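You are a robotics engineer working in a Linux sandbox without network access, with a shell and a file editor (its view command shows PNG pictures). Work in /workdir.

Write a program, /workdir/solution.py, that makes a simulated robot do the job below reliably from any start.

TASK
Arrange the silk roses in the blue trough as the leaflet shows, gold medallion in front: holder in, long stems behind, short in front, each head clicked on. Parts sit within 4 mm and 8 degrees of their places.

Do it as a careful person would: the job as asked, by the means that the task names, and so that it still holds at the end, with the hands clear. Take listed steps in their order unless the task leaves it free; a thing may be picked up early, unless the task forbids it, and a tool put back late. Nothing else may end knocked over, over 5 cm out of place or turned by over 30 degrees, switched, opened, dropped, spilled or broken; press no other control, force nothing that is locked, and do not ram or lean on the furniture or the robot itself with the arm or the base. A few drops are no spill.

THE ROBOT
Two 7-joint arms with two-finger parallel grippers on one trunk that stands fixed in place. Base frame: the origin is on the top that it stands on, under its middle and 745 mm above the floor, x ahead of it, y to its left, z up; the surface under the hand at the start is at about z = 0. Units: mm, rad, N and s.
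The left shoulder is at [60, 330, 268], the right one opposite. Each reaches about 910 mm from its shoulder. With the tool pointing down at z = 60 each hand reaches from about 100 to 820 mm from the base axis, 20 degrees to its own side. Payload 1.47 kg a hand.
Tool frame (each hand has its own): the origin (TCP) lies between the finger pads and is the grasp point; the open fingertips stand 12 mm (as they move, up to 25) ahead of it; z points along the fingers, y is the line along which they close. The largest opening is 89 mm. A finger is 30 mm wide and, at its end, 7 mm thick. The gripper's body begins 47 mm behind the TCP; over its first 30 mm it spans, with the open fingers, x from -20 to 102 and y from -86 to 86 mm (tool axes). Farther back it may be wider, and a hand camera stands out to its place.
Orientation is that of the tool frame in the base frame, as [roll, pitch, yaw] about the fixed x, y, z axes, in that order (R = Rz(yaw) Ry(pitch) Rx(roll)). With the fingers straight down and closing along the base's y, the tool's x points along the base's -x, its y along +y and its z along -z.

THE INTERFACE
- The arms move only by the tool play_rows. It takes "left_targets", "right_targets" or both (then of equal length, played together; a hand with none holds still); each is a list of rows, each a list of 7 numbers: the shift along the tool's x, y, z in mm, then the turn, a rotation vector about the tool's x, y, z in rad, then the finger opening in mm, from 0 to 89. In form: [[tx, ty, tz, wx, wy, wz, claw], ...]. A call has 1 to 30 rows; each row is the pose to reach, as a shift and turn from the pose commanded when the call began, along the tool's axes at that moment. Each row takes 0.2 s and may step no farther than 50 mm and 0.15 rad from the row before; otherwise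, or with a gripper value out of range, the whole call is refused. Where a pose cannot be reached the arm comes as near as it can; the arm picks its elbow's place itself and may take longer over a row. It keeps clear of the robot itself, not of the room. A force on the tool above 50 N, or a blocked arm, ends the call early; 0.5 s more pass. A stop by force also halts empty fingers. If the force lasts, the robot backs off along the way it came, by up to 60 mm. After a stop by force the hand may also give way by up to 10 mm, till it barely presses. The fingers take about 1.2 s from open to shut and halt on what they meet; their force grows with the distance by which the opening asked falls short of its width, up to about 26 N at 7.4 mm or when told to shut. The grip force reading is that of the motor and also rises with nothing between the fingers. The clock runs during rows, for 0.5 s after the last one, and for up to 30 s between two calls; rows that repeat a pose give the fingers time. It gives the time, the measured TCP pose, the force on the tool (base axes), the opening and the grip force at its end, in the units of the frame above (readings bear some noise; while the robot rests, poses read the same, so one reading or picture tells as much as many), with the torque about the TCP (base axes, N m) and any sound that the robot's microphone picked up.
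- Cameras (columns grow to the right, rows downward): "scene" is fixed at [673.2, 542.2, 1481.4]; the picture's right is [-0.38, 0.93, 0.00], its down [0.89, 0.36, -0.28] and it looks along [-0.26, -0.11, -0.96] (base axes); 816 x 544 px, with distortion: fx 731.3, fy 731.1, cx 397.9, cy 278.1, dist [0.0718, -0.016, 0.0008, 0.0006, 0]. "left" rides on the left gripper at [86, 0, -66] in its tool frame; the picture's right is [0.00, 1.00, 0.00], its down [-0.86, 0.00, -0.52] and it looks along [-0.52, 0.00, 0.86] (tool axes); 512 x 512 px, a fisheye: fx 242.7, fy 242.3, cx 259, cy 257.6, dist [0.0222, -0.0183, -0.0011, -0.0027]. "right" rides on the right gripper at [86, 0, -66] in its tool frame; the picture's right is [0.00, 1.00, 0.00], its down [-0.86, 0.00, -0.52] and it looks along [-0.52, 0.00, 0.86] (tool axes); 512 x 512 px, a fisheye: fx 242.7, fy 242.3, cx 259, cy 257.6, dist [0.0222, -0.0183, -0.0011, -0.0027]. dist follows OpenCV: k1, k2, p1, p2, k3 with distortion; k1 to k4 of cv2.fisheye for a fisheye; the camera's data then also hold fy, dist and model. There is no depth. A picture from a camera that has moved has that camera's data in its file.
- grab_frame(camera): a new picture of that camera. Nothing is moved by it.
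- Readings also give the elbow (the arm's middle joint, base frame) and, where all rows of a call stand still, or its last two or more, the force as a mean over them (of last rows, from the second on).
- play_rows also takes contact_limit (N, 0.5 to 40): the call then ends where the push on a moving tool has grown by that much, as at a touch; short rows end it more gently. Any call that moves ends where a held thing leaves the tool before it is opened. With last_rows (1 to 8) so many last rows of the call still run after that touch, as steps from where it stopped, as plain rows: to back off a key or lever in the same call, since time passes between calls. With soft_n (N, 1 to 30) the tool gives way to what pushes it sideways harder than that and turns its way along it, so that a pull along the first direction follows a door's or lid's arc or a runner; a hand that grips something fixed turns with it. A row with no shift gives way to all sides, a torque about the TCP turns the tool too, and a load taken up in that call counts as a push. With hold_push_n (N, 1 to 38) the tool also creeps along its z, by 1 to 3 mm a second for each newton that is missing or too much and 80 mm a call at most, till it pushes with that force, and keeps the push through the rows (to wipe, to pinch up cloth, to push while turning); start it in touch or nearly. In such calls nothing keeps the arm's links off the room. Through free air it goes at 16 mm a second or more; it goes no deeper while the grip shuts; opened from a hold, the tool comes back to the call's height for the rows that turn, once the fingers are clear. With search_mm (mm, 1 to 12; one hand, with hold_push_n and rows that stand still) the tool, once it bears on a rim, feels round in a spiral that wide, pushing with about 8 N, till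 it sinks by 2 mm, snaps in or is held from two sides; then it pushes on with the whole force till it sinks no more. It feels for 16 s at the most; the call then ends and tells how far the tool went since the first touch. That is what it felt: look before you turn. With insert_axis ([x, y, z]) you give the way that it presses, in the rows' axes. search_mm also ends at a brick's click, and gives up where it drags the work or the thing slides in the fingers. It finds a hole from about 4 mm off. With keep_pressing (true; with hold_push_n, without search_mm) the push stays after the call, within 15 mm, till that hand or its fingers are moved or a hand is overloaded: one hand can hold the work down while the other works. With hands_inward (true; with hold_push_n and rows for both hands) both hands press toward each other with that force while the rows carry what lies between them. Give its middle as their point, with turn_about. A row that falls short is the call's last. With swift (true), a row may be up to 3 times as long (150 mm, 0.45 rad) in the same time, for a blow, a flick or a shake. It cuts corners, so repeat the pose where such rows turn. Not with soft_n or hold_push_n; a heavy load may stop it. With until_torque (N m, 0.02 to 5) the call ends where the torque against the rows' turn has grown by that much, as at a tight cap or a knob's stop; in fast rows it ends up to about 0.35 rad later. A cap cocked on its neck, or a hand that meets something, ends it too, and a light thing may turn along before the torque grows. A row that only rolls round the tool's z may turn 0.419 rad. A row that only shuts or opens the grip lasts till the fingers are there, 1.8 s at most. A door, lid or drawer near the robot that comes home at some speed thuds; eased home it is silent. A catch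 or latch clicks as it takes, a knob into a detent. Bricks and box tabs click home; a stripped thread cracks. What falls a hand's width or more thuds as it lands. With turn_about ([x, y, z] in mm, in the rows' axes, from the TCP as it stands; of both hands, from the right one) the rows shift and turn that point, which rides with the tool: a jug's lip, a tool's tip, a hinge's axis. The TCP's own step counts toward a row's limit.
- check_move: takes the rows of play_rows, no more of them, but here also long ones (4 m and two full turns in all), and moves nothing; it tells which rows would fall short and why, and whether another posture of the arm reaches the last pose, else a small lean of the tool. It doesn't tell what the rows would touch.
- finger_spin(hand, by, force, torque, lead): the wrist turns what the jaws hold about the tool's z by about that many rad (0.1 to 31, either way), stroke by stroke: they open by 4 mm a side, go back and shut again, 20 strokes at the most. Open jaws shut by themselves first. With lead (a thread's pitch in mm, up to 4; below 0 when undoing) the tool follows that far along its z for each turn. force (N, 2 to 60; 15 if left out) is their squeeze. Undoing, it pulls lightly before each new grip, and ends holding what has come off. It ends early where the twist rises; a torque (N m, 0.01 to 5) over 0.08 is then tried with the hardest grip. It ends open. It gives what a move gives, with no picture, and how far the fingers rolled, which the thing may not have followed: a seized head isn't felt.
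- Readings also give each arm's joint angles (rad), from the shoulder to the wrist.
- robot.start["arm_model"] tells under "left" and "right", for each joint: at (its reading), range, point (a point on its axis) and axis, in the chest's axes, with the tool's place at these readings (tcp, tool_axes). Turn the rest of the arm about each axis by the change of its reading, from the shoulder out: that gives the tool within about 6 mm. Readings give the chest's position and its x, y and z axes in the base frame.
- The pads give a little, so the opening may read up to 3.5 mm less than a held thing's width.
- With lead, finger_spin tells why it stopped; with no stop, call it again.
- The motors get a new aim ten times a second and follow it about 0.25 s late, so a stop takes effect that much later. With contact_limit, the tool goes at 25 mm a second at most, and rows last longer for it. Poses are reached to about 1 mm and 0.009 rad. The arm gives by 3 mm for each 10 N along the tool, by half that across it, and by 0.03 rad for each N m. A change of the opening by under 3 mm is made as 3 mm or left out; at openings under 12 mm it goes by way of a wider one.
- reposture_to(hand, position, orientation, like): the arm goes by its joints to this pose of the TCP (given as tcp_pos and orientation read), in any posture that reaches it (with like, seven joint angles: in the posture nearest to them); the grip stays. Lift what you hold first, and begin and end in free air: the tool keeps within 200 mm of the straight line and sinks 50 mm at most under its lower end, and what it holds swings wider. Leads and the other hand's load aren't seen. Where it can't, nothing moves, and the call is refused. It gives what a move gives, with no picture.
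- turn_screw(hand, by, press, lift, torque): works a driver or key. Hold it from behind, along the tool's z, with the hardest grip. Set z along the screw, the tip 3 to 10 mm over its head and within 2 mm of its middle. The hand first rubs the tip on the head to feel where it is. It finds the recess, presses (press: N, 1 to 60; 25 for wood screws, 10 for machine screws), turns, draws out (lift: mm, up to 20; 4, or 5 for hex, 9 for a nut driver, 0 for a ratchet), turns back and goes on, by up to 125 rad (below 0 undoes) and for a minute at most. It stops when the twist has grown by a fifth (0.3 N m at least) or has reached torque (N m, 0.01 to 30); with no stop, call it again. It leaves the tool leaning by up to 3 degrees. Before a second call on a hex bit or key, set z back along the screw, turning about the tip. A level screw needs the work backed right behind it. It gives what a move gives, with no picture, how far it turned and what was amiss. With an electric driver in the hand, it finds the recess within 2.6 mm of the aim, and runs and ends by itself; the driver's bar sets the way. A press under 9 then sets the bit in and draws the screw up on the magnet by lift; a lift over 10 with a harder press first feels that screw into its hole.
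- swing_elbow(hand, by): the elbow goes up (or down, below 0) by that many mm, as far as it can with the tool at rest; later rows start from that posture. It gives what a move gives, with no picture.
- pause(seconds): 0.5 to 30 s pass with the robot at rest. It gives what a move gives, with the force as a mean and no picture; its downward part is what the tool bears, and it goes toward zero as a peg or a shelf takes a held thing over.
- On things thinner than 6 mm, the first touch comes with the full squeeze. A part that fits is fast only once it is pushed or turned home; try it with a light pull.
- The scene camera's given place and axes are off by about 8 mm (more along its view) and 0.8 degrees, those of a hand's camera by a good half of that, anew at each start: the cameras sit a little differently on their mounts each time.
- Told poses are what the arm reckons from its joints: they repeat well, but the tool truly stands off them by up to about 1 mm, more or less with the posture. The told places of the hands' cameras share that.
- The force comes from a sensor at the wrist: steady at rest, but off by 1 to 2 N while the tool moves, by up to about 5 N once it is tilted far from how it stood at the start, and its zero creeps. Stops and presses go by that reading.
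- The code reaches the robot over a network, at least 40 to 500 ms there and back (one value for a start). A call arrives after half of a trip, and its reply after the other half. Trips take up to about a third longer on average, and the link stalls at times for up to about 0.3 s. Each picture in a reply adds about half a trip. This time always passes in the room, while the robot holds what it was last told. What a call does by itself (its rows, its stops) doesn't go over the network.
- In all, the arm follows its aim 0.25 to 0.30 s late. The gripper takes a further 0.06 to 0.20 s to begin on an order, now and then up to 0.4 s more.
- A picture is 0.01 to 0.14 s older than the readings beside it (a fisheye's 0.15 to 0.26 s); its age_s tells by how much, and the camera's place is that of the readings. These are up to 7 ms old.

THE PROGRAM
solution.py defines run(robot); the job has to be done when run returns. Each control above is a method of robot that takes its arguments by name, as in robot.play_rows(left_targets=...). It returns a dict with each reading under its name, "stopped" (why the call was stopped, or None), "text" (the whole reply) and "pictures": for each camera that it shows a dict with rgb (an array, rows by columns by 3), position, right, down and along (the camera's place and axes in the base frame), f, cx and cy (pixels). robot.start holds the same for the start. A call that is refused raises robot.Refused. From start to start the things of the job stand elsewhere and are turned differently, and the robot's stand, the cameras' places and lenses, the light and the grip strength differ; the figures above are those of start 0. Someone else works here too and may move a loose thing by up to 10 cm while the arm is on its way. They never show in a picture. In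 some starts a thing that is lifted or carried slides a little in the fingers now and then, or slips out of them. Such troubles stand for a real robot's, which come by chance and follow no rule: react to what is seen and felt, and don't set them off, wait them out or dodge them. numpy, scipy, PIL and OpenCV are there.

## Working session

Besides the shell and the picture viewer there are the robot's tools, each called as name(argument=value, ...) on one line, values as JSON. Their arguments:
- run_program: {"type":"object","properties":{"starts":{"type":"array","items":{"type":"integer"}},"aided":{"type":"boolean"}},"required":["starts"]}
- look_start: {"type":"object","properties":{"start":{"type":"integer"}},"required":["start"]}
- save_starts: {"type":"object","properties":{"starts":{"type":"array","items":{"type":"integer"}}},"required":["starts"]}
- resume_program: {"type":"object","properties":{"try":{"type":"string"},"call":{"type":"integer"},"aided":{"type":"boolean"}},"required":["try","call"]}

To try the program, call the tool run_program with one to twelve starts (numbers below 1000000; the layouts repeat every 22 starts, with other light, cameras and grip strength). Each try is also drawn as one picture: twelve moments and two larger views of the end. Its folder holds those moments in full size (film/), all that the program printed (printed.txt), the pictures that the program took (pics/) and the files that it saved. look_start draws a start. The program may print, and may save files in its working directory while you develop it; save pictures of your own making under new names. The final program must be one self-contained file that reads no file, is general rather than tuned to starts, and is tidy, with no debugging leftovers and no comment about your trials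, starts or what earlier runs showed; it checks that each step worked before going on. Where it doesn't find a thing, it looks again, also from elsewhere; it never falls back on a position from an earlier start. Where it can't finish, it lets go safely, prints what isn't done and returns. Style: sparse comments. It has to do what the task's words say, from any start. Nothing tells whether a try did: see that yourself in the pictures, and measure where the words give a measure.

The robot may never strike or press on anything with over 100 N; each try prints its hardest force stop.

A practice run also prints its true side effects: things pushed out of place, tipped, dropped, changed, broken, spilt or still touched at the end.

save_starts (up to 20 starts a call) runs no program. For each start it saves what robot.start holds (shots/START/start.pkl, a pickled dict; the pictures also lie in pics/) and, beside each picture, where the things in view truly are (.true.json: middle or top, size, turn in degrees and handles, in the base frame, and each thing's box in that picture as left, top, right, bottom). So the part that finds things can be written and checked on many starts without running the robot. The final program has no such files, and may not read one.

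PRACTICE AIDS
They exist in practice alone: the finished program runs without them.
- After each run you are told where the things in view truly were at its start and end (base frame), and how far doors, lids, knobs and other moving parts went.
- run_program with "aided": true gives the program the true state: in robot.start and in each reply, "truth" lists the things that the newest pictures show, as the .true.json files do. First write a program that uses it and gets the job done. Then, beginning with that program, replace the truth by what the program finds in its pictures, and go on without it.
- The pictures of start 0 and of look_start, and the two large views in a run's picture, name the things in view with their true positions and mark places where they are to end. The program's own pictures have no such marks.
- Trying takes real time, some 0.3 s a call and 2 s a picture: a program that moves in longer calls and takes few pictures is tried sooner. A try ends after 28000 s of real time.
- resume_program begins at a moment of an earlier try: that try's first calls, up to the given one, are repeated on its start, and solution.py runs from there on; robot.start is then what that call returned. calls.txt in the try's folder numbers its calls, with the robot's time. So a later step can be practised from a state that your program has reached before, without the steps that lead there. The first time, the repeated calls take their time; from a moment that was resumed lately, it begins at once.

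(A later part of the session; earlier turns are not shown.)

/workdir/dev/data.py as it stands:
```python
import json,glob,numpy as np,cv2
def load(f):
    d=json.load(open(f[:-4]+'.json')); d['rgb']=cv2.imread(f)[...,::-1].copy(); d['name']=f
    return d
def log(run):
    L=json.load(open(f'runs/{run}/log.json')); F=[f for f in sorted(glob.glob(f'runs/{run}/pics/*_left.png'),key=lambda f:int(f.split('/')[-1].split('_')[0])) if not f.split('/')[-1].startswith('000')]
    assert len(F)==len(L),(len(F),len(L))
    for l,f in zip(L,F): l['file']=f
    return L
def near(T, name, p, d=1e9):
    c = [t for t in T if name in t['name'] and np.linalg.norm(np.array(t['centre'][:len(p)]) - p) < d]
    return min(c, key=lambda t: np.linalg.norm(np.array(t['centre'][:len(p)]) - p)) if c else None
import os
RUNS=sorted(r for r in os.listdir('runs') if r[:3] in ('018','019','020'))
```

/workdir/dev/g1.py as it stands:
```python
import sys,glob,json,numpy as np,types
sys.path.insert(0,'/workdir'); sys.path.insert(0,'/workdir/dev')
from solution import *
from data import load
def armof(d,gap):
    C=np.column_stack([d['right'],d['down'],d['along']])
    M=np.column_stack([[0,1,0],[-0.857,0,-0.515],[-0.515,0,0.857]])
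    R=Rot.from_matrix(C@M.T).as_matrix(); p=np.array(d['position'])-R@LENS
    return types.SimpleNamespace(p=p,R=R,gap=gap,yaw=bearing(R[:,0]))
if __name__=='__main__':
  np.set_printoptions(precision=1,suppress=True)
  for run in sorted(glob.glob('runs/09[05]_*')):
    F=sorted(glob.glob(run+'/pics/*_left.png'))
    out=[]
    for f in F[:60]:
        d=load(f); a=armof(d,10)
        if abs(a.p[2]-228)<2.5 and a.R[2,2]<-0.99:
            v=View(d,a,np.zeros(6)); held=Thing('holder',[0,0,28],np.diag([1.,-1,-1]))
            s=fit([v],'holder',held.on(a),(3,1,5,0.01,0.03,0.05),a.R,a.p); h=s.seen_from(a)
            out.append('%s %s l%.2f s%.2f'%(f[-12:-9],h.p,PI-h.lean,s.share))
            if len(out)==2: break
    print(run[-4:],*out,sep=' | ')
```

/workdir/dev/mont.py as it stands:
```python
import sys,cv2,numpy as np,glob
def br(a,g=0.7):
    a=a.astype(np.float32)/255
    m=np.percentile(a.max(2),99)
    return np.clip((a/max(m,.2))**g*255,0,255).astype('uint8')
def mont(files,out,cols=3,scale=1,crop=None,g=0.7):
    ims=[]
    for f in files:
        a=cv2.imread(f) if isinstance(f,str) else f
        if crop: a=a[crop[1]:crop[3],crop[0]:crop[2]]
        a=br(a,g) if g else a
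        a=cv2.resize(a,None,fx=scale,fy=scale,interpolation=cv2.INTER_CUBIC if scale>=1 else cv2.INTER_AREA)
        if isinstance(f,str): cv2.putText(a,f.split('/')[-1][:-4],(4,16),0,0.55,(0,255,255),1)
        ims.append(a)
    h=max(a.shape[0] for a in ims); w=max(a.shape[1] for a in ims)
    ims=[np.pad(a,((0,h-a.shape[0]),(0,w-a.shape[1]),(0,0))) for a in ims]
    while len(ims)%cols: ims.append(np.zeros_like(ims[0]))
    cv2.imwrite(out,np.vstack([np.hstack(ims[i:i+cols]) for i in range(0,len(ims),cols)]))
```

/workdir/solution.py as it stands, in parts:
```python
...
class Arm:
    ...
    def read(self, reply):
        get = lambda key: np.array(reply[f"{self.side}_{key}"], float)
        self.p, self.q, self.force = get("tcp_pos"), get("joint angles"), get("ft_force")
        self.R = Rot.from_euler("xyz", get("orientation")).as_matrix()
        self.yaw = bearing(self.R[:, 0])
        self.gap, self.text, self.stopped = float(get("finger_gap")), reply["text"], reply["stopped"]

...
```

View /workdir/runs/097_start2239/film.png

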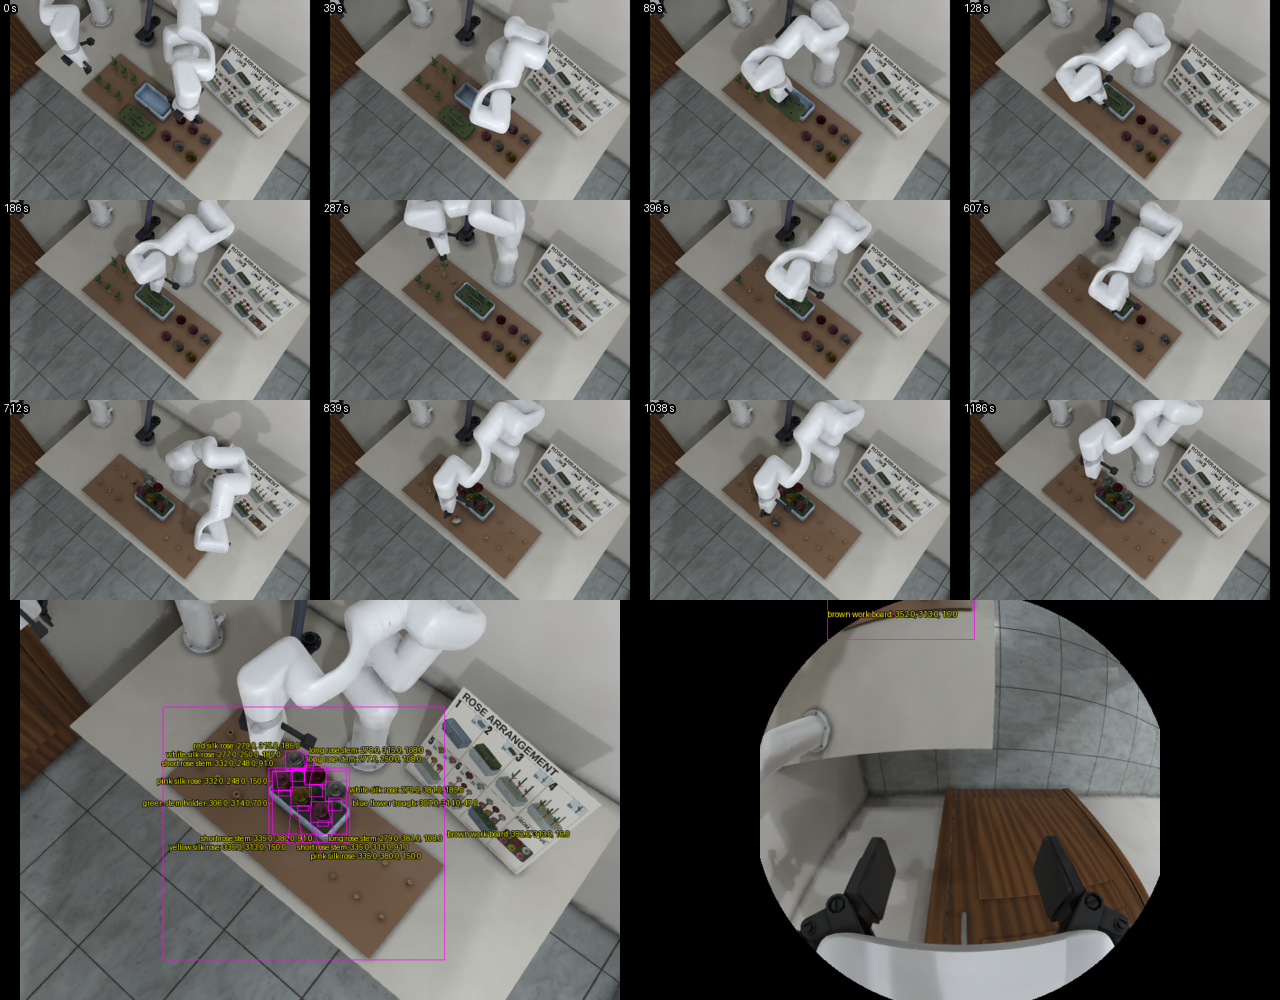

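run_program(starts=[4400,4401,4402,4403,4404,4405,4406,4407,4408,4409,4410,4411])

```text
start 4400: the program ran to its end; ended at 764 s after 489 calls; force stops 0; side effects: none; picture: runs/098_start4400/film.png
truly, at the start (base frame, mm): blue flower trough middle [280.0, 357.0, 47.0], turned 123.0 degrees; green stem holder middle [439.0, 349.0, 43.0], turned 93.0 degrees; long rose stem middle [286.0, 11.0, 73.0], turned -177.0 degrees; long rose stem middle [282.0, 86.0, 73.0], turned -177.0 degrees; long rose stem middle [279.0, 161.0, 73.0], turned -177.0 degrees; short rose stem middle [416.0, 17.0, 56.0], turned -177.0 degrees; short rose stem middle [412.0, 92.0, 56.0], turned -177.0 degrees; short rose stem middle [408.0, 167.0, 56.0], turned -177.0 degrees; white silk rose middle [386.0, 604.0, 42.0], turned 93.0 degrees; red silk rose middle [270.0, 516.0, 42.0], turned 93.0 degrees; white silk rose middle [262.0, 679.0, 42.0], turned 93.0 degrees; pink silk rose middle [390.0, 522.0, 42.0], turned 93.0 degrees; yellow silk rose middle [382.0, 686.0, 42.0], turned 93.0 degrees; pink silk rose middle [266.0, 598.0, 42.0], turned 93.0 degrees; rose leaflet middle [-14.0, 673.0, 133.0], turned 87.0 degrees
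truly, at the end (base frame, mm): blue flower trough middle [280.0, 357.0, 47.0], turned 123.0 degrees; green stem holder middle [278.0, 358.0, 70.0], turned 122.0 degrees; long rose stem middle [290.0, 287.0, 108.0], turned 121.0 degrees; long rose stem middle [220.0, 398.0, 108.0], turned 121.0 degrees; long rose stem middle [254.0, 343.0, 108.0], turned 120.0 degrees; short rose stem middle [336.0, 317.0, 91.0], turned 122.0 degrees; short rose stem middle [267.0, 429.0, 91.0], turned 122.0 degrees; short rose stem middle [302.0, 373.0, 91.0], turned 121.0 degrees; white silk rose middle [290.0, 287.0, 185.0], turned 123.0 degrees; red silk rose middle [254.0, 343.0, 185.0], turned 123.0 degrees; white silk rose middle [220.0, 398.0, 185.0], turned 123.0 degrees; pink silk rose middle [336.0, 317.0, 150.0], turned 123.0 degrees; yellow silk rose middle [302.0, 373.0, 150.0], turned 123.0 degrees; pink silk rose middle [267.0, 429.0, 150.0], turned 123.0 degrees; brown work board middle [339.0, 344.0, 16.0], turned 93.0 degrees; rose leaflet middle [-14.0, 673.0, 133.0], turned 87.0 degrees
holder: the holder has moved

start 4401: the program ran to its end; ended at 697 s after 459 calls; force stops 0; side effects: none; picture: runs/098_start4401/film.png
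truly, at the start (base frame, mm): blue flower trough middle [306.0, 272.0, 47.0], turned 88.0 degrees; green stem holder middle [434.0, 297.0, 43.0], turned -93.0 degrees; long rose stem middle [267.0, -57.0, 73.0], turned 178.0 degrees; long rose stem middle [270.0, 18.0, 73.0], turned 178.0 degrees; long rose stem middle [273.0, 93.0, 73.0], turned 178.0 degrees; short rose stem middle [397.0, -62.0, 56.0], turned 178.0 degrees; short rose stem middle [400.0, 13.0, 56.0], turned 178.0 degrees; short rose stem middle [403.0, 88.0, 56.0], turned 178.0 degrees; white silk rose middle [421.0, 524.0, 42.0], turned 88.0 degrees; red silk rose middle [298.0, 447.0, 42.0], turned 88.0 degrees; white silk rose middle [305.0, 611.0, 42.0], turned 88.0 degrees; pink silk rose middle [418.0, 442.0, 42.0], turned 88.0 degrees; yellow silk rose middle [425.0, 606.0, 42.0], turned 88.0 degrees; pink silk rose middle [301.0, 529.0, 42.0], turned 88.0 degrees; rose leaflet middle [-50.0, 648.0, 133.0], turned 99.0 degrees; brown work board middle [350.0, 270.0, 16.0], turned 88.0 degrees
truly, at the end (base frame, mm): blue flower trough middle [306.0, 272.0, 47.0], turned 88.0 degrees; green stem holder middle [305.0, 272.0, 70.0], turned -93.0 degrees; long rose stem middle [273.0, 208.0, 108.0], turned 86.0 degrees; long rose stem middle [280.0, 340.0, 108.0], turned 87.0 degrees; long rose stem middle [277.0, 274.0, 108.0], turned 87.0 degrees; short rose stem middle [330.0, 205.0, 91.0], turned 88.0 degrees; short rose stem middle [336.0, 337.0, 91.0], turned 85.0 degrees; short rose stem middle [333.0, 272.0, 91.0], turned 86.0 degrees; white silk rose middle [273.0, 208.0, 185.0], turned 86.0 degrees; red silk rose middle [277.0, 274.0, 185.0], turned 86.0 degrees; white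 silk rose middle [280.0, 340.0, 185.0], turned 87.0 degrees; pink silk rose middle [330.0, 205.0, 150.0], turned 86.0 degrees; yellow silk rose middle [333.0, 272.0, 150.0], turned 85.0 degrees; pink silk rose middle [336.0, 337.0, 150.0], turned 85.0 degrees; brown work board middle [350.0, 270.0, 16.0], turned 88.0 degrees

start 4402: the program ran to its end; ended at 715 s after 427 calls; force stops 0; side effects: none; picture: runs/098_start4402/film.png
truly, at the start (base frame, mm): blue flower trough middle [305.0, 311.0, 47.0], turned 89.0 degrees; green stem holder middle [450.0, 308.0, 43.0], turned 89.0 degrees; long rose stem middle [272.0, -18.0, 73.0], turned 179.0 degrees; long rose stem middle [274.0, 57.0, 73.0], turned 179.0 degrees; long rose stem middle [276.0, 132.0, 73.0], turned 179.0 degrees; short rose stem middle [402.0, -21.0, 56.0], turned 179.0 degrees; short rose stem middle [404.0, 54.0, 56.0], turned 179.0 degrees; short rose stem middle [406.0, 129.0, 56.0], turned 179.0 degrees; white silk rose middle [416.0, 566.0, 42.0], turned 89.0 degrees; red silk rose middle [295.0, 487.0, 42.0], turned 89.0 degrees; white silk rose middle [299.0, 651.0, 42.0], turned 89.0 degrees; pink silk rose middle [414.0, 484.0, 42.0], turned 89.0 degrees; yellow silk rose middle [419.0, 648.0, 42.0], turned 89.0 degrees; pink silk rose middle [297.0, 569.0, 42.0], turned 89.0 degrees; brown work board middle [350.0, 310.0, 16.0], turned 89.0 degrees
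truly, at the end (base frame, mm): blue flower trough middle [305.0, 311.0, 47.0], turned 89.0 degrees; green stem holder middle [306.0, 312.0, 70.0], turned 88.0 degrees; long rose stem middle [276.0, 247.0, 108.0], turned 86.0 degrees; long rose stem middle [279.0, 379.0, 108.0], turned 87.0 degrees; long rose stem middle [278.0, 314.0, 108.0], turned 88.0 degrees; short rose stem middle [331.0, 246.0, 91.0], turned 88.0 degrees; short rose stem middle [335.0, 377.0, 91.0], turned 87.0 degrees; short rose stem middle [333.0, 312.0, 91.0], turned 86.0 degrees; white silk rose middle [276.0, 247.0, 185.0], turned 88.0 degrees; red silk rose middle [278.0, 314.0, 185.0], turned 87.0 degrees; white silk rose middle [280.0, 379.0, 185.0], turned 89.0 degrees; pink silk rose middle [331.0, 246.0, 150.0], turned 88.0 degrees; yellow silk rose middle [333.0, 312.0, 150.0], turned 88.0 degrees; pink silk rose middle [335.0, 377.0, 150.0], turned 88.0 degrees; brown work board middle [350.0, 310.0, 16.0], turned 89.0 degrees

start 4403: the program ran to its end; ended at 686 s after 403 calls; force stops 0; side effects: none; picture: runs/098_start4403/film.png
truly, at the start (base frame, mm): blue flower trough middle [307.0, 272.0, 47.0], turned 89.0 degrees; green stem holder middle [452.0, 270.0, 43.0], turned 89.0 degrees; long rose stem middle [278.0, -58.0, 73.0], turned 179.0 degrees; long rose stem middle [279.0, 17.0, 73.0], turned 179.0 degrees; long rose stem middle [280.0, 92.0, 73.0], turned 179.0 degrees; short rose stem middle [408.0, -59.0, 56.0], turned 179.0 degrees; short rose stem middle [409.0, 16.0, 56.0], turned 179.0 degrees; short rose stem middle [410.0, 91.0, 56.0], turned 179.0 degrees; white silk rose middle [414.0, 528.0, 42.0], turned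 89.0 degrees; red silk rose middle [293.0, 447.0, 42.0], turned 89.0 degrees; white silk rose middle [295.0, 611.0, 42.0], turned 89.0 degrees; pink silk rose middle [413.0, 446.0, 42.0], turned 89.0 degrees; yellow silk rose middle [415.0, 610.0, 42.0], turned 89.0 degrees; pink silk rose middle [294.0, 529.0, 42.0], turned 89.0 degrees; brown work board middle [352.0, 271.0, 16.0], turned 89.0 degrees
truly, at the end (base frame, mm): blue flower trough middle [307.0, 272.0, 47.0], turned 89.0 degrees; green stem holder middle [306.0, 272.0, 70.0], turned 90.0 degrees; long rose stem middle [278.0, 206.0, 108.0], turned 89.0 degrees; long rose stem middle [278.0, 339.0, 108.0], turned 88.0 degrees; long rose stem middle [279.0, 272.0, 108.0], turned 88.0 degrees; short rose stem middle [333.0, 206.0, 91.0], turned 88.0 degrees; short rose stem middle [335.0, 338.0, 91.0], turned 88.0 degrees; white silk rose middle [278.0, 206.0, 185.0], turned 90.0 degrees; red silk rose middle [279.0, 272.0, 185.0], turned 90.0 degrees; white silk rose middle [279.0, 339.0, 185.0], turned 87.0 degrees; pink silk rose middle [333.0, 206.0, 150.0], turned 90.0 degrees; yellow silk rose middle [335.0, 272.0, 150.0], turned 90.0 degrees; pink silk rose middle [335.0, 338.0, 150.0], turned 90.0 degrees; brown work board middle [352.0, 271.0, 16.0], turned 89.0 degrees

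start 4404: the program ran to its end; ended at 725 s after 472 calls; force stops 0; side effects: none; picture: runs/098_start4404/film.png
truly, at the start (base frame, mm): blue flower trough middle [257.0, 279.0, 47.0], turned 91.0 degrees; green stem holder middle [402.0, 281.0, 43.0], turned 91.0 degrees; long rose stem middle [236.0, -51.0, 73.0], turned -179.0 degrees; long rose stem middle [235.0, 24.0, 73.0], turned -179.0 degrees; long rose stem middle [234.0, 99.0, 73.0], turned -179.0 degrees; short rose stem middle [366.0, -50.0, 56.0], turned -179.0 degrees; short rose stem middle [365.0, 25.0, 56.0], turned -179.0 degrees; short rose stem middle [364.0, 100.0, 56.0], turned -179.0 degrees; white silk rose middle [360.0, 537.0, 42.0], turned 91.0 degrees; red silk rose middle [241.0, 454.0, 42.0], turned 91.0 degrees; white silk rose middle [239.0, 618.0, 42.0], turned 91.0 degrees; pink silk rose middle [361.0, 455.0, 42.0], turned 91.0 degrees; yellow silk rose middle [359.0, 619.0, 42.0], turned 91.0 degrees; pink silk rose middle [240.0, 536.0, 42.0], turned 91.0 degrees; rose leaflet middle [-23.0, 679.0, 133.0], turned 84.0 degrees; brown work board middle [302.0, 280.0, 16.0], turned 91.0 degrees
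truly, at the end (base frame, mm): blue flower trough middle [257.0, 279.0, 47.0], turned 91.0 degrees; green stem holder middle [257.0, 279.0, 70.0], turned 90.0 degrees; long rose stem middle [230.0, 213.0, 108.0], turned 88.0 degrees; long rose stem middle [229.0, 344.0, 108.0], turned 89.0 degrees; long rose stem middle [229.0, 279.0, 108.0], turned 90.0 degrees; short rose stem middle [285.0, 213.0, 91.0], turned 90.0 degrees; short rose stem middle [285.0, 344.0, 91.0], turned 90.0 degrees; short rose stem middle [285.0, 279.0, 91.0], turned 92.0 degrees; white silk rose middle [230.0, 213.0, 185.0], turned 92.0 degrees; red silk rose middle [229.0, 279.0, 185.0], turned 92.0 degrees; white silk rose middle [229.0, 344.0, 185.0], turned 92.0 degrees; pink silk rose middle [285.0, 213.0, 150.0], turned 89.0 degrees; yellow silk rose middle [285.0, 279.0, 150.0], turned 92.0 degrees; pink silk rose middle [285.0, 344.0, 150.0], turned 90.0 degrees; brown work board middle [302.0, 280.0, 16.0], turned 91.0 degrees

start 4405: the program ran to its end; ended at 821 s after 508 calls; force stops 0; side effects: none; picture: runs/098_start4405/film.png
truly, at the start (base frame, mm): blue flower trough middle [303.0, 328.0, 47.0], turned 86.0 degrees; green stem holder middle [448.0, 319.0, 43.0], turned 86.0 degrees; long rose stem middle [257.0, 0.0, 73.0], turned 176.0 degrees; long rose stem middle [261.0, 75.0, 73.0], turned 176.0 degrees; long rose stem middle [266.0, 150.0, 73.0], turned 176.0 degrees; short rose stem middle [386.0, -8.0, 56.0], turned 176.0 degrees; short rose stem middle [391.0, 67.0, 56.0], turned 176.0 degrees; short rose stem middle [396.0, 142.0, 56.0], turned 176.0 degrees; white silk rose middle [425.0, 578.0, 42.0], turned 86.0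 degrees; red silk rose middle [299.0, 504.0, 42.0], turned 86.0 degrees; white silk rose middle [310.0, 667.0, 42.0], turned 86.0 degrees; pink silk rose middle [419.0, 496.0, 42.0], turned 86.0 degrees; yellow silk rose middle [430.0, 660.0, 42.0], turned 86.0 degrees; pink silk rose middle [305.0, 586.0, 42.0], turned 86.0 degrees; rose leaflet middle [-4.0, 623.0, 133.0], turned 104.0 degrees; brown work board middle [348.0, 325.0, 16.0], turned 86.0 degrees
truly, at the end (base frame, mm): blue flower trough middle [303.0, 328.0, 47.0], turned 86.0 degrees; green stem holder middle [303.0, 328.0, 70.0], turned 87.0 degrees; long rose stem middle [273.0, 264.0, 108.0], turned 86.0 degrees; long rose stem middle [278.0, 395.0, 108.0], turned 86.0 degrees; long rose stem middle [275.0, 330.0, 108.0], turned 86.0 degrees; short rose stem middle [328.0, 261.0, 91.0], turned 86.0 degrees; short rose stem middle [335.0, 392.0, 91.0], turned 87.0 degrees; short rose stem middle [331.0, 327.0, 91.0], turned 86.0 degrees; white silk rose middle [273.0, 264.0, 185.0], turned 86.0 degrees; red silk rose middle [275.0, 330.0, 185.0], turned 85.0 degrees; white silk rose middle [278.0, 395.0, 185.0], turned 86.0 degrees; pink silk rose middle [328.0, 261.0, 150.0], turned 85.0 degrees; yellow silk rose middle [331.0, 327.0, 150.0], turned 86.0 degrees; pink silk rose middle [335.0, 392.0, 150.0], turned 87.0 degrees; brown work board middle [348.0, 325.0, 16.0], turned 86.0 degrees
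holder: the grip missed (holder)

start 4406: the program ran to its end; ended at 1021 s after 511 calls; force stops 0; side effects: none; picture: runs/098_start4406/film.png
truly, at the start (base frame, mm): blue flower trough middle [304.0, 350.0, 47.0], turned 93.0 degrees; green stem holder middle [446.0, 337.0, 43.0], turned 89.0 degrees; long rose stem middle [270.0, 11.0, 73.0], turned 179.0 degrees; long rose stem middle [271.0, 86.0, 73.0], turned 179.0 degrees; long rose stem middle [273.0, 161.0, 73.0], turned 179.0 degrees; short rose stem middle [400.0, 8.0, 56.0], turned 179.0 degrees; short rose stem middle [401.0, 83.0, 56.0], turned 179.0 degrees; short rose stem middle [403.0, 158.0, 56.0], turned 179.0 degrees; white silk rose middle [412.0, 595.0, 42.0], turned 89.0 degrees; red silk rose middle [290.0, 515.0, 42.0], turned 89.0 degrees; white silk rose middle [293.0, 679.0, 42.0], turned 89.0 degrees; pink silk rose middle [410.0, 513.0, 42.0], turned 89.0 degrees; yellow silk rose middle [413.0, 677.0, 42.0], turned 89.0 degrees; pink silk rose middle [292.0, 597.0, 42.0], turned 89.0 degrees; brown work board middle [346.0, 339.0, 16.0], turned 89.0 degrees
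truly, at the end (base frame, mm): blue flower trough middle [304.0, 350.0, 47.0], turned 93.0 degrees; green stem holder middle [303.0, 350.0, 70.0], turned 93.0 degrees; long rose stem middle [279.0, 282.0, 108.0], turned 93.0 degrees; long rose stem middle [271.0, 415.0, 108.0], turned 91.0 degrees; long rose stem middle [274.0, 349.0, 108.0], turned 94.0 degrees; short rose stem middle [334.0, 286.0, 91.0], turned 91.0 degrees; white silk rose middle [279.0, 282.0, 185.0], turned 92.0 degrees; red silk rose middle [274.0, 349.0, 185.0], turned 93.0 degrees; white silk rose middle [272.0, 414.0, 185.0], turned 92.0 degrees; pink silk rose middle [334.0, 286.0, 150.0], turned 93.0 degrees; yellow silk rose middle [330.0, 351.0, 150.0], turned 93.0 degrees; pink silk rose middle [328.0, 418.0, 150.0], turned 92.0 degrees; brown work board middle [347.0, 339.0, 16.0], turned 89.0 degrees
holder: the holder has moved

start 4407: the program ran to its end; ended at 876 s after 432 calls; force stops 0; side effects: none; picture: runs/098_start4407/film.png
truly, at the start (base frame, mm): blue flower trough middle [309.0, 347.0, 47.0], turned 92.0 degrees; green stem holder middle [455.0, 376.0, 43.0], turned -105.0 degrees; long rose stem middle [296.0, 17.0, 73.0], turned -178.0 degrees; long rose stem middle [293.0, 91.0, 73.0], turned -178.0 degrees; long rose stem middle [290.0, 166.0, 73.0], turned -178.0 degrees; short rose stem middle [426.0, 21.0, 56.0], turned -178.0 degrees; short rose stem middle [423.0, 96.0, 56.0], turned -178.0 degrees; short rose stem middle [420.0, 171.0, 56.0], turned -178.0 degrees; white silk rose middle [405.0, 608.0, 42.0], turned 92.0 degrees; red silk rose middle [288.0, 522.0, 42.0], turned 92.0 degrees; white silk rose middle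 [282.0, 685.0, 42.0], turned 92.0 degrees; pink silk rose middle [408.0, 526.0, 42.0], turned 92.0 degrees; yellow silk rose middle [402.0, 690.0, 42.0], turned 92.0 degrees; pink silk rose middle [285.0, 604.0, 42.0], turned 92.0 degrees; rose leaflet middle [23.0, 639.0, 133.0], turned 95.0 degrees; brown work board middle [354.0, 349.0, 16.0], turned 92.0 degrees
truly, at the end (base frame, mm): blue flower trough middle [309.0, 347.0, 47.0], turned 92.0 degrees; green stem holder middle [309.0, 347.0, 70.0], turned -88.0 degrees; long rose stem middle [284.0, 280.0, 108.0], turned 91.0 degrees; long rose stem middle [278.0, 411.0, 108.0], turned 91.0 degrees; long rose stem middle [282.0, 346.0, 108.0], turned 91.0 degrees; short rose stem middle [340.0, 282.0, 91.0], turned 92.0 degrees; short rose stem middle [334.0, 414.0, 91.0], turned 92.0 degrees; short rose stem middle [337.0, 348.0, 91.0], turned 92.0 degrees; white silk rose middle [284.0, 280.0, 185.0], turned 91.0 degrees; red silk rose middle [282.0, 346.0, 185.0], turned 91.0 degrees; white silk rose middle [278.0, 411.0, 185.0], turned 91.0 degrees; pink silk rose middle [340.0, 282.0, 150.0], turned 92.0 degrees; yellow silk rose middle [337.0, 349.0, 150.0], turned 92.0 degrees; pink silk rose middle [334.0, 414.0, 150.0], turned 92.0 degrees; brown work board middle [354.0, 349.0, 16.0], turned 92.0 degrees

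start 4408: the program ran to its end; ended at 782 s after 492 calls; force stops 0; side effects: none; picture: runs/098_start4408/film.png
truly, at the start (base frame, mm): blue flower trough middle [307.0, 278.0, 47.0], turned 90.0 degrees; green stem holder middle [452.0, 278.0, 43.0], turned 90.0 degrees; long rose stem middle [283.0, -52.0, 73.0], turned -180.0 degrees; long rose stem middle [283.0, 23.0, 73.0], turned -180.0 degrees; long rose stem middle [283.0, 98.0, 73.0], turned -180.0 degrees; short rose stem middle [413.0, -52.0, 56.0], turned -180.0 degrees; short rose stem middle [413.0, 23.0, 56.0], turned -180.0 degrees; short rose stem middle [413.0, 98.0, 56.0], turned -180.0 degrees; white silk rose middle [411.0, 535.0, 42.0], turned 90.0 degrees; red silk rose middle [291.0, 453.0, 42.0], turned 90.0 degrees; white silk rose middle [291.0, 617.0, 42.0], turned 90.0 degrees; pink silk rose middle [411.0, 453.0, 42.0], turned 90.0 degrees; yellow silk rose middle [411.0, 617.0, 42.0], turned 90.0 degrees; pink silk rose middle [291.0, 535.0, 42.0], turned 90.0 degrees; brown work board middle [352.0, 278.0, 16.0], turned 90.0 degrees
truly, at the end (base frame, mm): blue flower trough middle [307.0, 278.0, 47.0], turned 90.0 degrees; green stem holder middle [307.0, 278.0, 70.0], turned 91.0 degrees; long rose stem middle [280.0, 212.0, 108.0], turned 89.0 degrees; long rose stem middle [277.0, 344.0, 108.0], turned 88.0 degrees; long rose stem middle [279.0, 278.0, 108.0], turned 89.0 degrees; short rose stem middle [336.0, 213.0, 91.0], turned 89.0 degrees; short rose stem middle [334.0, 344.0, 91.0], turned 90.0 degrees; short rose stem middle [335.0, 278.0, 91.0], turned 90.0 degrees; white silk rose middle [280.0, 212.0, 185.0], turned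 89.0 degrees; red silk rose middle [279.0, 278.0, 185.0], turned 89.0 degrees; white silk rose middle [277.0, 344.0, 185.0], turned 89.0 degrees; pink silk rose middle [336.0, 213.0, 150.0], turned 90.0 degrees; yellow silk rose middle [335.0, 278.0, 150.0], turned 89.0 degrees; pink silk rose middle [334.0, 344.0, 150.0], turned 88.0 degrees; brown work board middle [352.0, 278.0, 16.0], turned 90.0 degrees
holder: it slipped out of the fingers (holder)

start 4409: the program ran to its end; ended at 1003 s after 601 calls; force stops 0; side effects: none; picture: runs/098_start4409/film.png
truly, at the start (base frame, mm): blue flower trough middle [303.0, 331.0, 47.0], turned 87.0 degrees; green stem holder middle [448.0, 323.0, 43.0], turned 87.0 degrees; long rose stem middle [260.0, 2.0, 73.0], turned 177.0 degrees; long rose stem middle [264.0, 77.0, 73.0], turned 177.0 degrees; long rose stem middle [268.0, 152.0, 73.0], turned 177.0 degrees; short rose stem middle [370.0, -22.0, 56.0], turned -40.0 degrees; short rose stem middle [394.0, 70.0, 56.0], turned 177.0 degrees; short rose stem middle [396.0, 161.0, 56.0], turned 15.0 degrees; white silk rose middle [422.0, 581.0, 42.0], turned 87.0 degrees; red silk rose middle [298.0, 506.0, 42.0], turned 87.0 degrees; white silk rose middle [307.0, 670.0, 42.0], turned 87.0 degrees; pink silk rose middle [418.0, 500.0, 42.0], turned 87.0 degrees; yellow silk rose middle [427.0, 663.0, 42.0], turned 87.0 degrees; pink silk rose middle [303.0, 588.0, 42.0], turned 87.0 degrees; brown work board middle [348.0, 328.0, 16.0], turned 87.0 degrees
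truly, at the end (base frame, mm): blue flower trough middle [303.0, 331.0, 47.0], turned 87.0 degrees; green stem holder middle [304.0, 330.0, 70.0], turned 86.0 degrees; long rose stem middle [271.0, 267.0, 108.0], turned 86.0 degrees; long rose stem middle [279.0, 398.0, 108.0], turned 86.0 degrees; long rose stem middle [275.0, 333.0, 108.0], turned 87.0 degrees; short rose stem middle [336.0, 395.0, 91.0], turned 86.0 degrees; white silk rose middle [271.0, 267.0, 185.0], turned 86.0 degrees; red silk rose middle [275.0, 333.0, 185.0], turned 86.0 degrees; white silk rose middle [279.0, 398.0, 185.0], turned 73.0 degrees; pink silk rose middle [328.0, 263.0, 150.0], turned 85.0 degrees; yellow silk rose middle [331.0, 329.0, 150.0], turned 86.0 degrees; pink silk rose middle [336.0, 395.0, 150.0], turned 86.0 degrees; brown work board middle [348.0, 328.0, 16.0], turned 87.0 degrees
white head: it slipped out of the fingers (white)

start 4410: the program ran to its end; ended at 813 s after 444 calls; force stops 0; side effects: none; picture: runs/098_start4410/film.png
truly, at the start (base frame, mm): blue flower trough middle [257.0, 328.0, 47.0], turned -75.0 degrees; green stem holder middle [421.0, 311.0, 43.0], turned 92.0 degrees; long rose stem middle [262.0, -25.0, 73.0], turned -178.0 degrees; long rose stem middle [260.0, 50.0, 73.0], turned -178.0 degrees; long rose stem middle [257.0, 125.0, 73.0], turned -178.0 degrees; short rose stem middle [392.0, -20.0, 56.0], turned -178.0 degrees; short rose stem middle [390.0, 55.0, 56.0], turned -178.0 degrees; short rose stem middle [387.0, 130.0, 56.0], turned -178.0 degrees; white silk rose middle [372.0, 566.0, 42.0], turned 92.0 degrees; red silk rose middle [255.0, 480.0, 42.0], turned 92.0 degrees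; white silk rose middle [249.0, 644.0, 42.0], turned 92.0 degrees; pink silk rose middle [374.0, 484.0, 42.0], turned 92.0 degrees; yellow silk rose middle [369.0, 648.0, 42.0], turned 92.0 degrees; pink silk rose middle [252.0, 562.0, 42.0], turned 92.0 degrees; brown work board middle [321.0, 307.0, 16.0], turned 92.0 degrees; rose leaflet middle [24.0, 654.0, 133.0], turned 90.0 degrees
truly, at the end (base frame, mm): blue flower trough middle [257.0, 328.0, 47.0], turned -75.0 degrees; green stem holder middle [258.0, 328.0, 70.0], turned 105.0 degrees; long rose stem middle [267.0, 400.0, 108.0], turned -76.0 degrees; long rose stem middle [302.0, 272.0, 108.0], turned -75.0 degrees; long rose stem middle [285.0, 336.0, 108.0], turned -76.0 degrees; short rose stem middle [213.0, 385.0, 91.0], turned -76.0 degrees; short rose stem middle [248.0, 257.0, 91.0], turned -76.0 degrees; short rose stem middle [231.0, 321.0, 91.0], turned -76.0 degrees; white silk rose middle [267.0, 400.0, 185.0], turned -76.0 degrees; red silk rose middle [285.0, 336.0, 185.0], turned -76.0 degrees; white silk rose middle [302.0, 272.0, 185.0], turned -76.0 degrees; pink silk rose middle [213.0, 385.0, 150.0], turned -76.0 degrees; yellow silk rose middle [231.0, 321.0, 150.0], turned -76.0 degrees; pink silk rose middle [248.0, 257.0, 150.0], turned -76.0 degrees; brown work board middle [321.0, 307.0, 16.0], turned 92.0 degrees

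start 4411: the program ran to its end; ended at 874 s after 528 calls; force stops 0; side effects: none; picture: runs/098_start4411/film.png
truly, at the start (base frame, mm): blue flower trough middle [263.0, 199.0, 47.0], turned -61.0 degrees; green stem holder middle [418.0, 239.0, 43.0], turned 91.0 degrees; long rose stem middle [254.0, -95.0, 73.0], turned -179.0 degrees; long rose stem middle [253.0, -20.0, 73.0], turned -179.0 degrees; long rose stem middle [252.0, 55.0, 73.0], turned -179.0 degrees; short rose stem middle [384.0, -92.0, 56.0], turned -179.0 degrees; short rose stem middle [383.0, -17.0, 56.0], turned -179.0 degrees; short rose stem middle [382.0, 58.0, 56.0], turned -179.0 degrees; white silk rose middle [373.0, 495.0, 42.0], turned 91.0 degrees; red silk rose middle [255.0, 411.0, 42.0], turned 91.0 degrees; white silk rose middle [252.0, 575.0, 42.0], turned 91.0 degrees; pink silk rose middle [375.0, 413.0, 42.0], turned 91.0 degrees; yellow silk rose middle [372.0, 577.0, 42.0], turned 91.0 degrees; pink silk rose middle [253.0, 493.0, 42.0], turned 91.0 degrees; rose leaflet middle [15.0, 646.0, 133.0], turned 93.0 degrees; brown work board middle [318.0, 237.0, 16.0], turned 91.0 degrees
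truly, at the end (base frame, mm): blue flower trough middle [263.0, 199.0, 47.0], turned -61.0 degrees; green stem holder middle [263.0, 199.0, 70.0], turned 119.0 degrees; long rose stem middle [254.0, 270.0, 108.0], turned -63.0 degrees; long rose stem middle [321.0, 155.0, 108.0], turned -63.0 degrees; long rose stem middle [287.0, 212.0, 108.0], turned -59.0 degrees; short rose stem middle [207.0, 242.0, 91.0], turned -62.0 degrees; short rose stem middle [271.0, 128.0, 91.0], turned -58.0 degrees; short rose stem middle [239.0, 185.0, 91.0], turned -63.0 degrees; white silk rose middle [254.0, 270.0, 185.0], turned 118.0 degrees; red silk rose middle [288.0, 212.0, 185.0], turned -61.0 degrees; white silk rose middle [321.0, 155.0, 185.0], turned -62.0 degrees; pink silk rose middle [207.0, 242.0, 150.0], turned -61.0 degrees; yellow silk rose middle [239.0, 185.0, 150.0], turned -61.0 degrees; pink silk rose middle [271.0, 128.0, 150.0], turned -61.0 degrees; brown work board middle [318.0, 237.0, 16.0], turned 91.0 degrees
```

```bash
cd /workdir && cat > dev/g7.py <<'EOF'
import sys
sys.path.insert(0,'/workdir/dev')
from g1 import *
from mont import mont
ims=[]
for s in (4400,4406):
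    F=sorted(glob.glob(f'runs/098_start{s}/pics/*_left.png'))
    ims+=[f for f in F if abs(armof(load(f),10).p[2]-81)<3][:2]
mont(ims,'v/a.png',cols=4,scale=0.7)
EOF
python dev/g7.py; python - <<'EOF'
import numpy as np
# start: trough x,y,yaw | holder x,y,yaw | heads (white,red,white,pink,yellow,pink) x,y,z | stem yaws
D={
4402:((305,311,89),(306,312,88),[(276,247,185),(278,314,185),(280,379,185),(331,246,150),(333,312,150),(335,377,150)],(86,87,88,88,87,86)),
4403:((307,272,89),(306,272,90),[(278,206,185),(279,272,185),(279,339,185),(333,206,150),(335,272,150),(335,338,150)],(89,88,88,88,88)),
4404:((257,279,91),(257,279,90),[(230,213,185),(229,279,185),(229,344,185),(285,213,150),(285,279,150),(285,344,150)],(88,89,90,90,90,92)),
4405:((303,328,86),(303,328,87),[(273,264,185),(275,330,185),(278,395,185),(328,261,150),(331,327,150),(335,392,150)],(86,86,86,86,87,86)),
4406:((304,350,93),(303,350,93),[(279,282,185),(274,349,185),(272,414,185),(334,286,150),(330,351,150),(328,418,150)],(93,91,94,91)),
4407:((309,347,92),(309,347,-88),[(284,280,185),(282,346,185),(278,411,185),(340,282,150),(337,349,150),(334,414,150)],(91,91,91,92,92,92)),
4408:((307,278,90),(307,278,91),[(280,212,185),(279,278,185),(277,344,185),(336,213,150),(335,278,150),(334,344,150)],(89,88,89,89,90,90)),
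4409:((303,331,87),(304,330,86),[(271,267,185),(275,333,185),(279,398,185),(328,263,150),(331,329,150),(336,395,150)],(86,86,87,86)),
4410:((257,328,-75),(258,328,105),[(267,400,185),(285,336,185),(302,272,185),(213,385,150),(231,321,150),(248,257,150)],(-76,-75,-76,-76,-76,-76)),
4411:((263,199,-61),(263,199,119),[(254,270,185),(288,212,185),(321,155,185),(207,242,150),(239,185,150),(271,128,150)],(-63,-63,-59,-62,-58,-63)),
4400:((280,357,123),(278,358,122),[(290,287,185),(254,343,185),(220,398,185),(336,317,150),(302,373,150),(267,429,150)],(121,121,120,122,122,121)),
4401:((306,272,88),(305,272,-93),[(273,208,185),(277,274,185),(280,340,185),(330,205,150),(333,272,150),(336,337,150)],(86,87,87,88,85,86)),
}
for s,(t,h,H,Y) in D.items():
    a=np.radians(t[2]); R=np.array([[np.cos(a),np.sin(a)],[-np.sin(a),np.cos(a)]])
    goal=[(x,y) for y in (28,-28) for x in (-66,0,66)]
    e=[np.linalg.norm(R@(np.array(p[:2])-t[:2])-g) for p,g in zip(H,goal)]
    print(s,'holder %.1f'%np.hypot(h[0]-t[0],h[1]-t[1]),'roses',np.round(e,1),'leaf',max(abs((y-t[2]+90)%180-90) for y in Y))
EOF
```

```text
4402 holder 1.4 roses [1.5 2.7 2.4 1.7 1.5 1. ] leaf 3
4403 holder 1.0 roses [0.5 0.5 1.3 1.  0.5 1.3] leaf 1
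4404 holder 0.0 roses [0.5 0.5 1.3 1.3 0.5 1.9] leaf 3
4405 holder 0.0 roses [2.5 0.1 1.9 1.9 1.  0.5] leaf 1
4406 holder 1.0 roses [0.8 2.1 0.7 1.5 2.  0.8] leaf 2
4407 holder 0.0 roses [0.7 1.  1.2 0.7 1.  0.7] leaf 1
4408 holder 0.0 roses [1.  0.  2.  1.4 0.  1. ] leaf 2
4409 holder 1.4 roses [0.7 0.5 0.6 0.8 0.5 1.6] leaf 1
4410 holder 1.0 roses [1.  1.2 1.  0.5 1.1 1. ] leaf 1
4411 holder 0.0 roses [1.5 0.8 1.5 1.2 0.6 0.6] leaf 3
4400 holder 2.2 roses [2.5 2.8 1.1 3.4 1.7 1.5] leaf 3
4401 holder 1.0 roses [2.9 1.4 1.1 1.7 1.4 0.3] leaf 3
```

View /workdir/v/a.png

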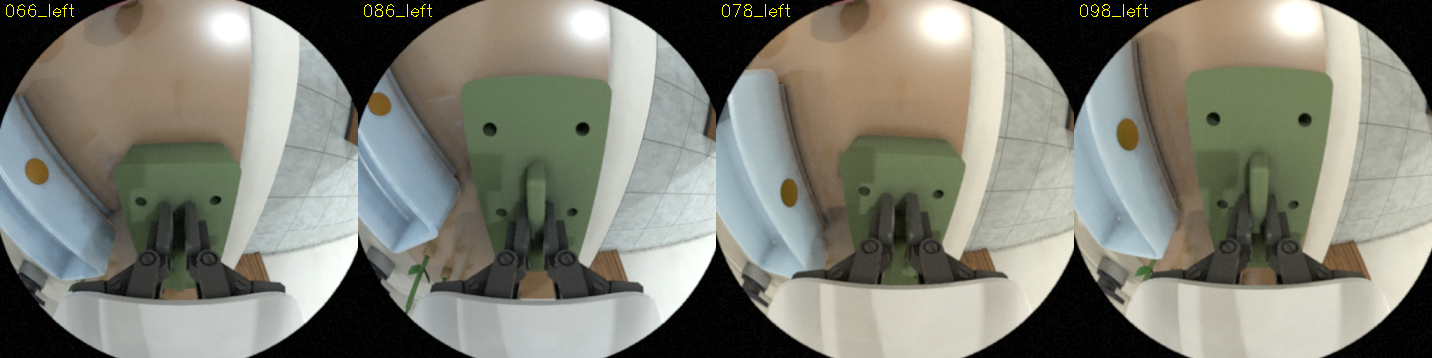

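```bash
cd /workdir && cmp solution.py dev/solution_v8.bak && cmp solution.py runs/098_start4411/solution.py && cmp solution.py runs/097_start2233/solution.py && echo same; grep -nE "open\(|pickle|json|truth|import |print\(|#" solution.py; awk 'length>120' solution.py | wc -l; python - <<'EOF'
import ast,re
s=open('/workdir/solution.py').read(); t=ast.parse(s)
names=[n.name for n in ast.walk(t) if isinstance(n,(ast.FunctionDef,ast.ClassDef))]+[x.id for n in t.body if isinstance(n,ast.Assign) for y in n.targets for x in ast.walk(y) if isinstance(x,ast.Name)]
print('unused:',[n for n in names if len(re.findall(r'\b'+n+r'\b',s))<2])
EOF
for d in runs/09[78]_*; do [ -s $d/printed.txt ] && echo "${d##*start}: $(cat $d/printed.txt | tr '\n' ';')"; done
python - <<'EOF'
import numpy as np
D={
2233:((263,198,-61),[(257,269),(286,211),(318,153),(207,243),(237,185),(269,127)]),
2234:((305,279,90),[(279,213),(279,281),(280,346),(334,213),(335,280),(336,346)]),
2235:((304,249,86),[(274,185),(277,251),(280,317),(329,182),(333,248),(337,314)]),
2236:((311,327,91),[(284,261),(283,326),(282,392),(340,261),(338,328),(338,393)]),
2237:((287,340,-102),[(327,399),(315,334),(302,269),(272,409),(259,345),(246,280)]),
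2239:((307,314,88),[(277,250),(279,315),(279,381),(332,248),(335,313),(335,380)]),
2240:((351,300,90),[(324,236),(324,302),(324,366),(381,236),(380,302),(380,368)]),
2241:((349,191,87),[(317,128),(321,193),(325,259),(372,125),(377,191),(381,256)]),
2242:((389,239,46),[(322,211),(369,257),(413,305),(363,172),(409,220),(454,267)]),
2243:((318,329,89),[(289,265),(291,331),(292,397),(345,264),(347,330),(348,396)]),
2258:((311,327,91),[(283,262),(282,327),(281,392),(339,263),(338,328),(337,395)]),
2260:((300,312,90),[(273,247),(272,312),(270,378),(328,248),(328,314),(326,379)])}
for s,(t,H) in D.items():
    a=np.radians(t[2]); R=np.array([[np.cos(a),np.sin(a)],[-np.sin(a),np.cos(a)]])
    print(s,round(max(np.linalg.norm(R@(np.array(p)-t[:2])-g) for p,g in zip(H,[(x,y) for y in (28,-28) for x in (-66,0,66)])),1),end=' | ')
EOF
```

```text
same
2:import copy
3:import itertools
4:import math
6:import cv2
7:import numpy as np
8:from scipy.optimize import least_squares
9:from scipy.spatial.transform import Rotation as Rot
221:# Lean and height of a head at rest: on its pin, on its stub, on its side and upside down.
224:# Each thing as a list of convex parts. A head's origin is the middle of its rim, the holder's that of its top.
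235:# How surely each pixel of a view shows a kind of thing, from 0 to 1.
590:# Holes are numbered as in HOLES; the odd ones are in the back row, away from the medallion.
595:# Headings at which the pads meet flats of a head's rim; gripped on a corner, it twists.
653:    # Moving and looking
903:    # Trough and holder
1043:    # Stems
1140:                # The holder has some play in the trough; the stem draws it to the middle.
1147:                # The touch tells how far along the stem, or else along the line of sight, the foot is.
1288:    # Heads
1411:    # The whole job
1419:                print(f"{name}: {trouble}")
1433:                print(f"letting go: {trouble}")
1453:            # A back head waits for the one before it, as it would be in the fingers' way.
1457:            print("not done: the roses may lean")
1472:            print("not done: holder")
1475:                print(f"not done: {wanted[hole]} {name} in place {hole}")
0
unused: []
2239: white head: it slipped out of the fingers (white);
2240: short stem: it slipped out of the fingers (short);
4400: holder: the holder has moved;
4405: holder: the grip missed (holder);
4406: holder: the holder has moved;
4408: holder: it slipped out of the fingers (holder);
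4409: white head: it slipped out of the fingers (white);
2233 1.7 | 2234 3.2 | 2235 2.5 | 2236 1.1 | 2237 1.9 | 2239 2.5 | 2240 2.8 | 2241 2.0 | 2242 1.9 | 2243 1.8 | 2258 1.9 | 2260 2.2 | 
```

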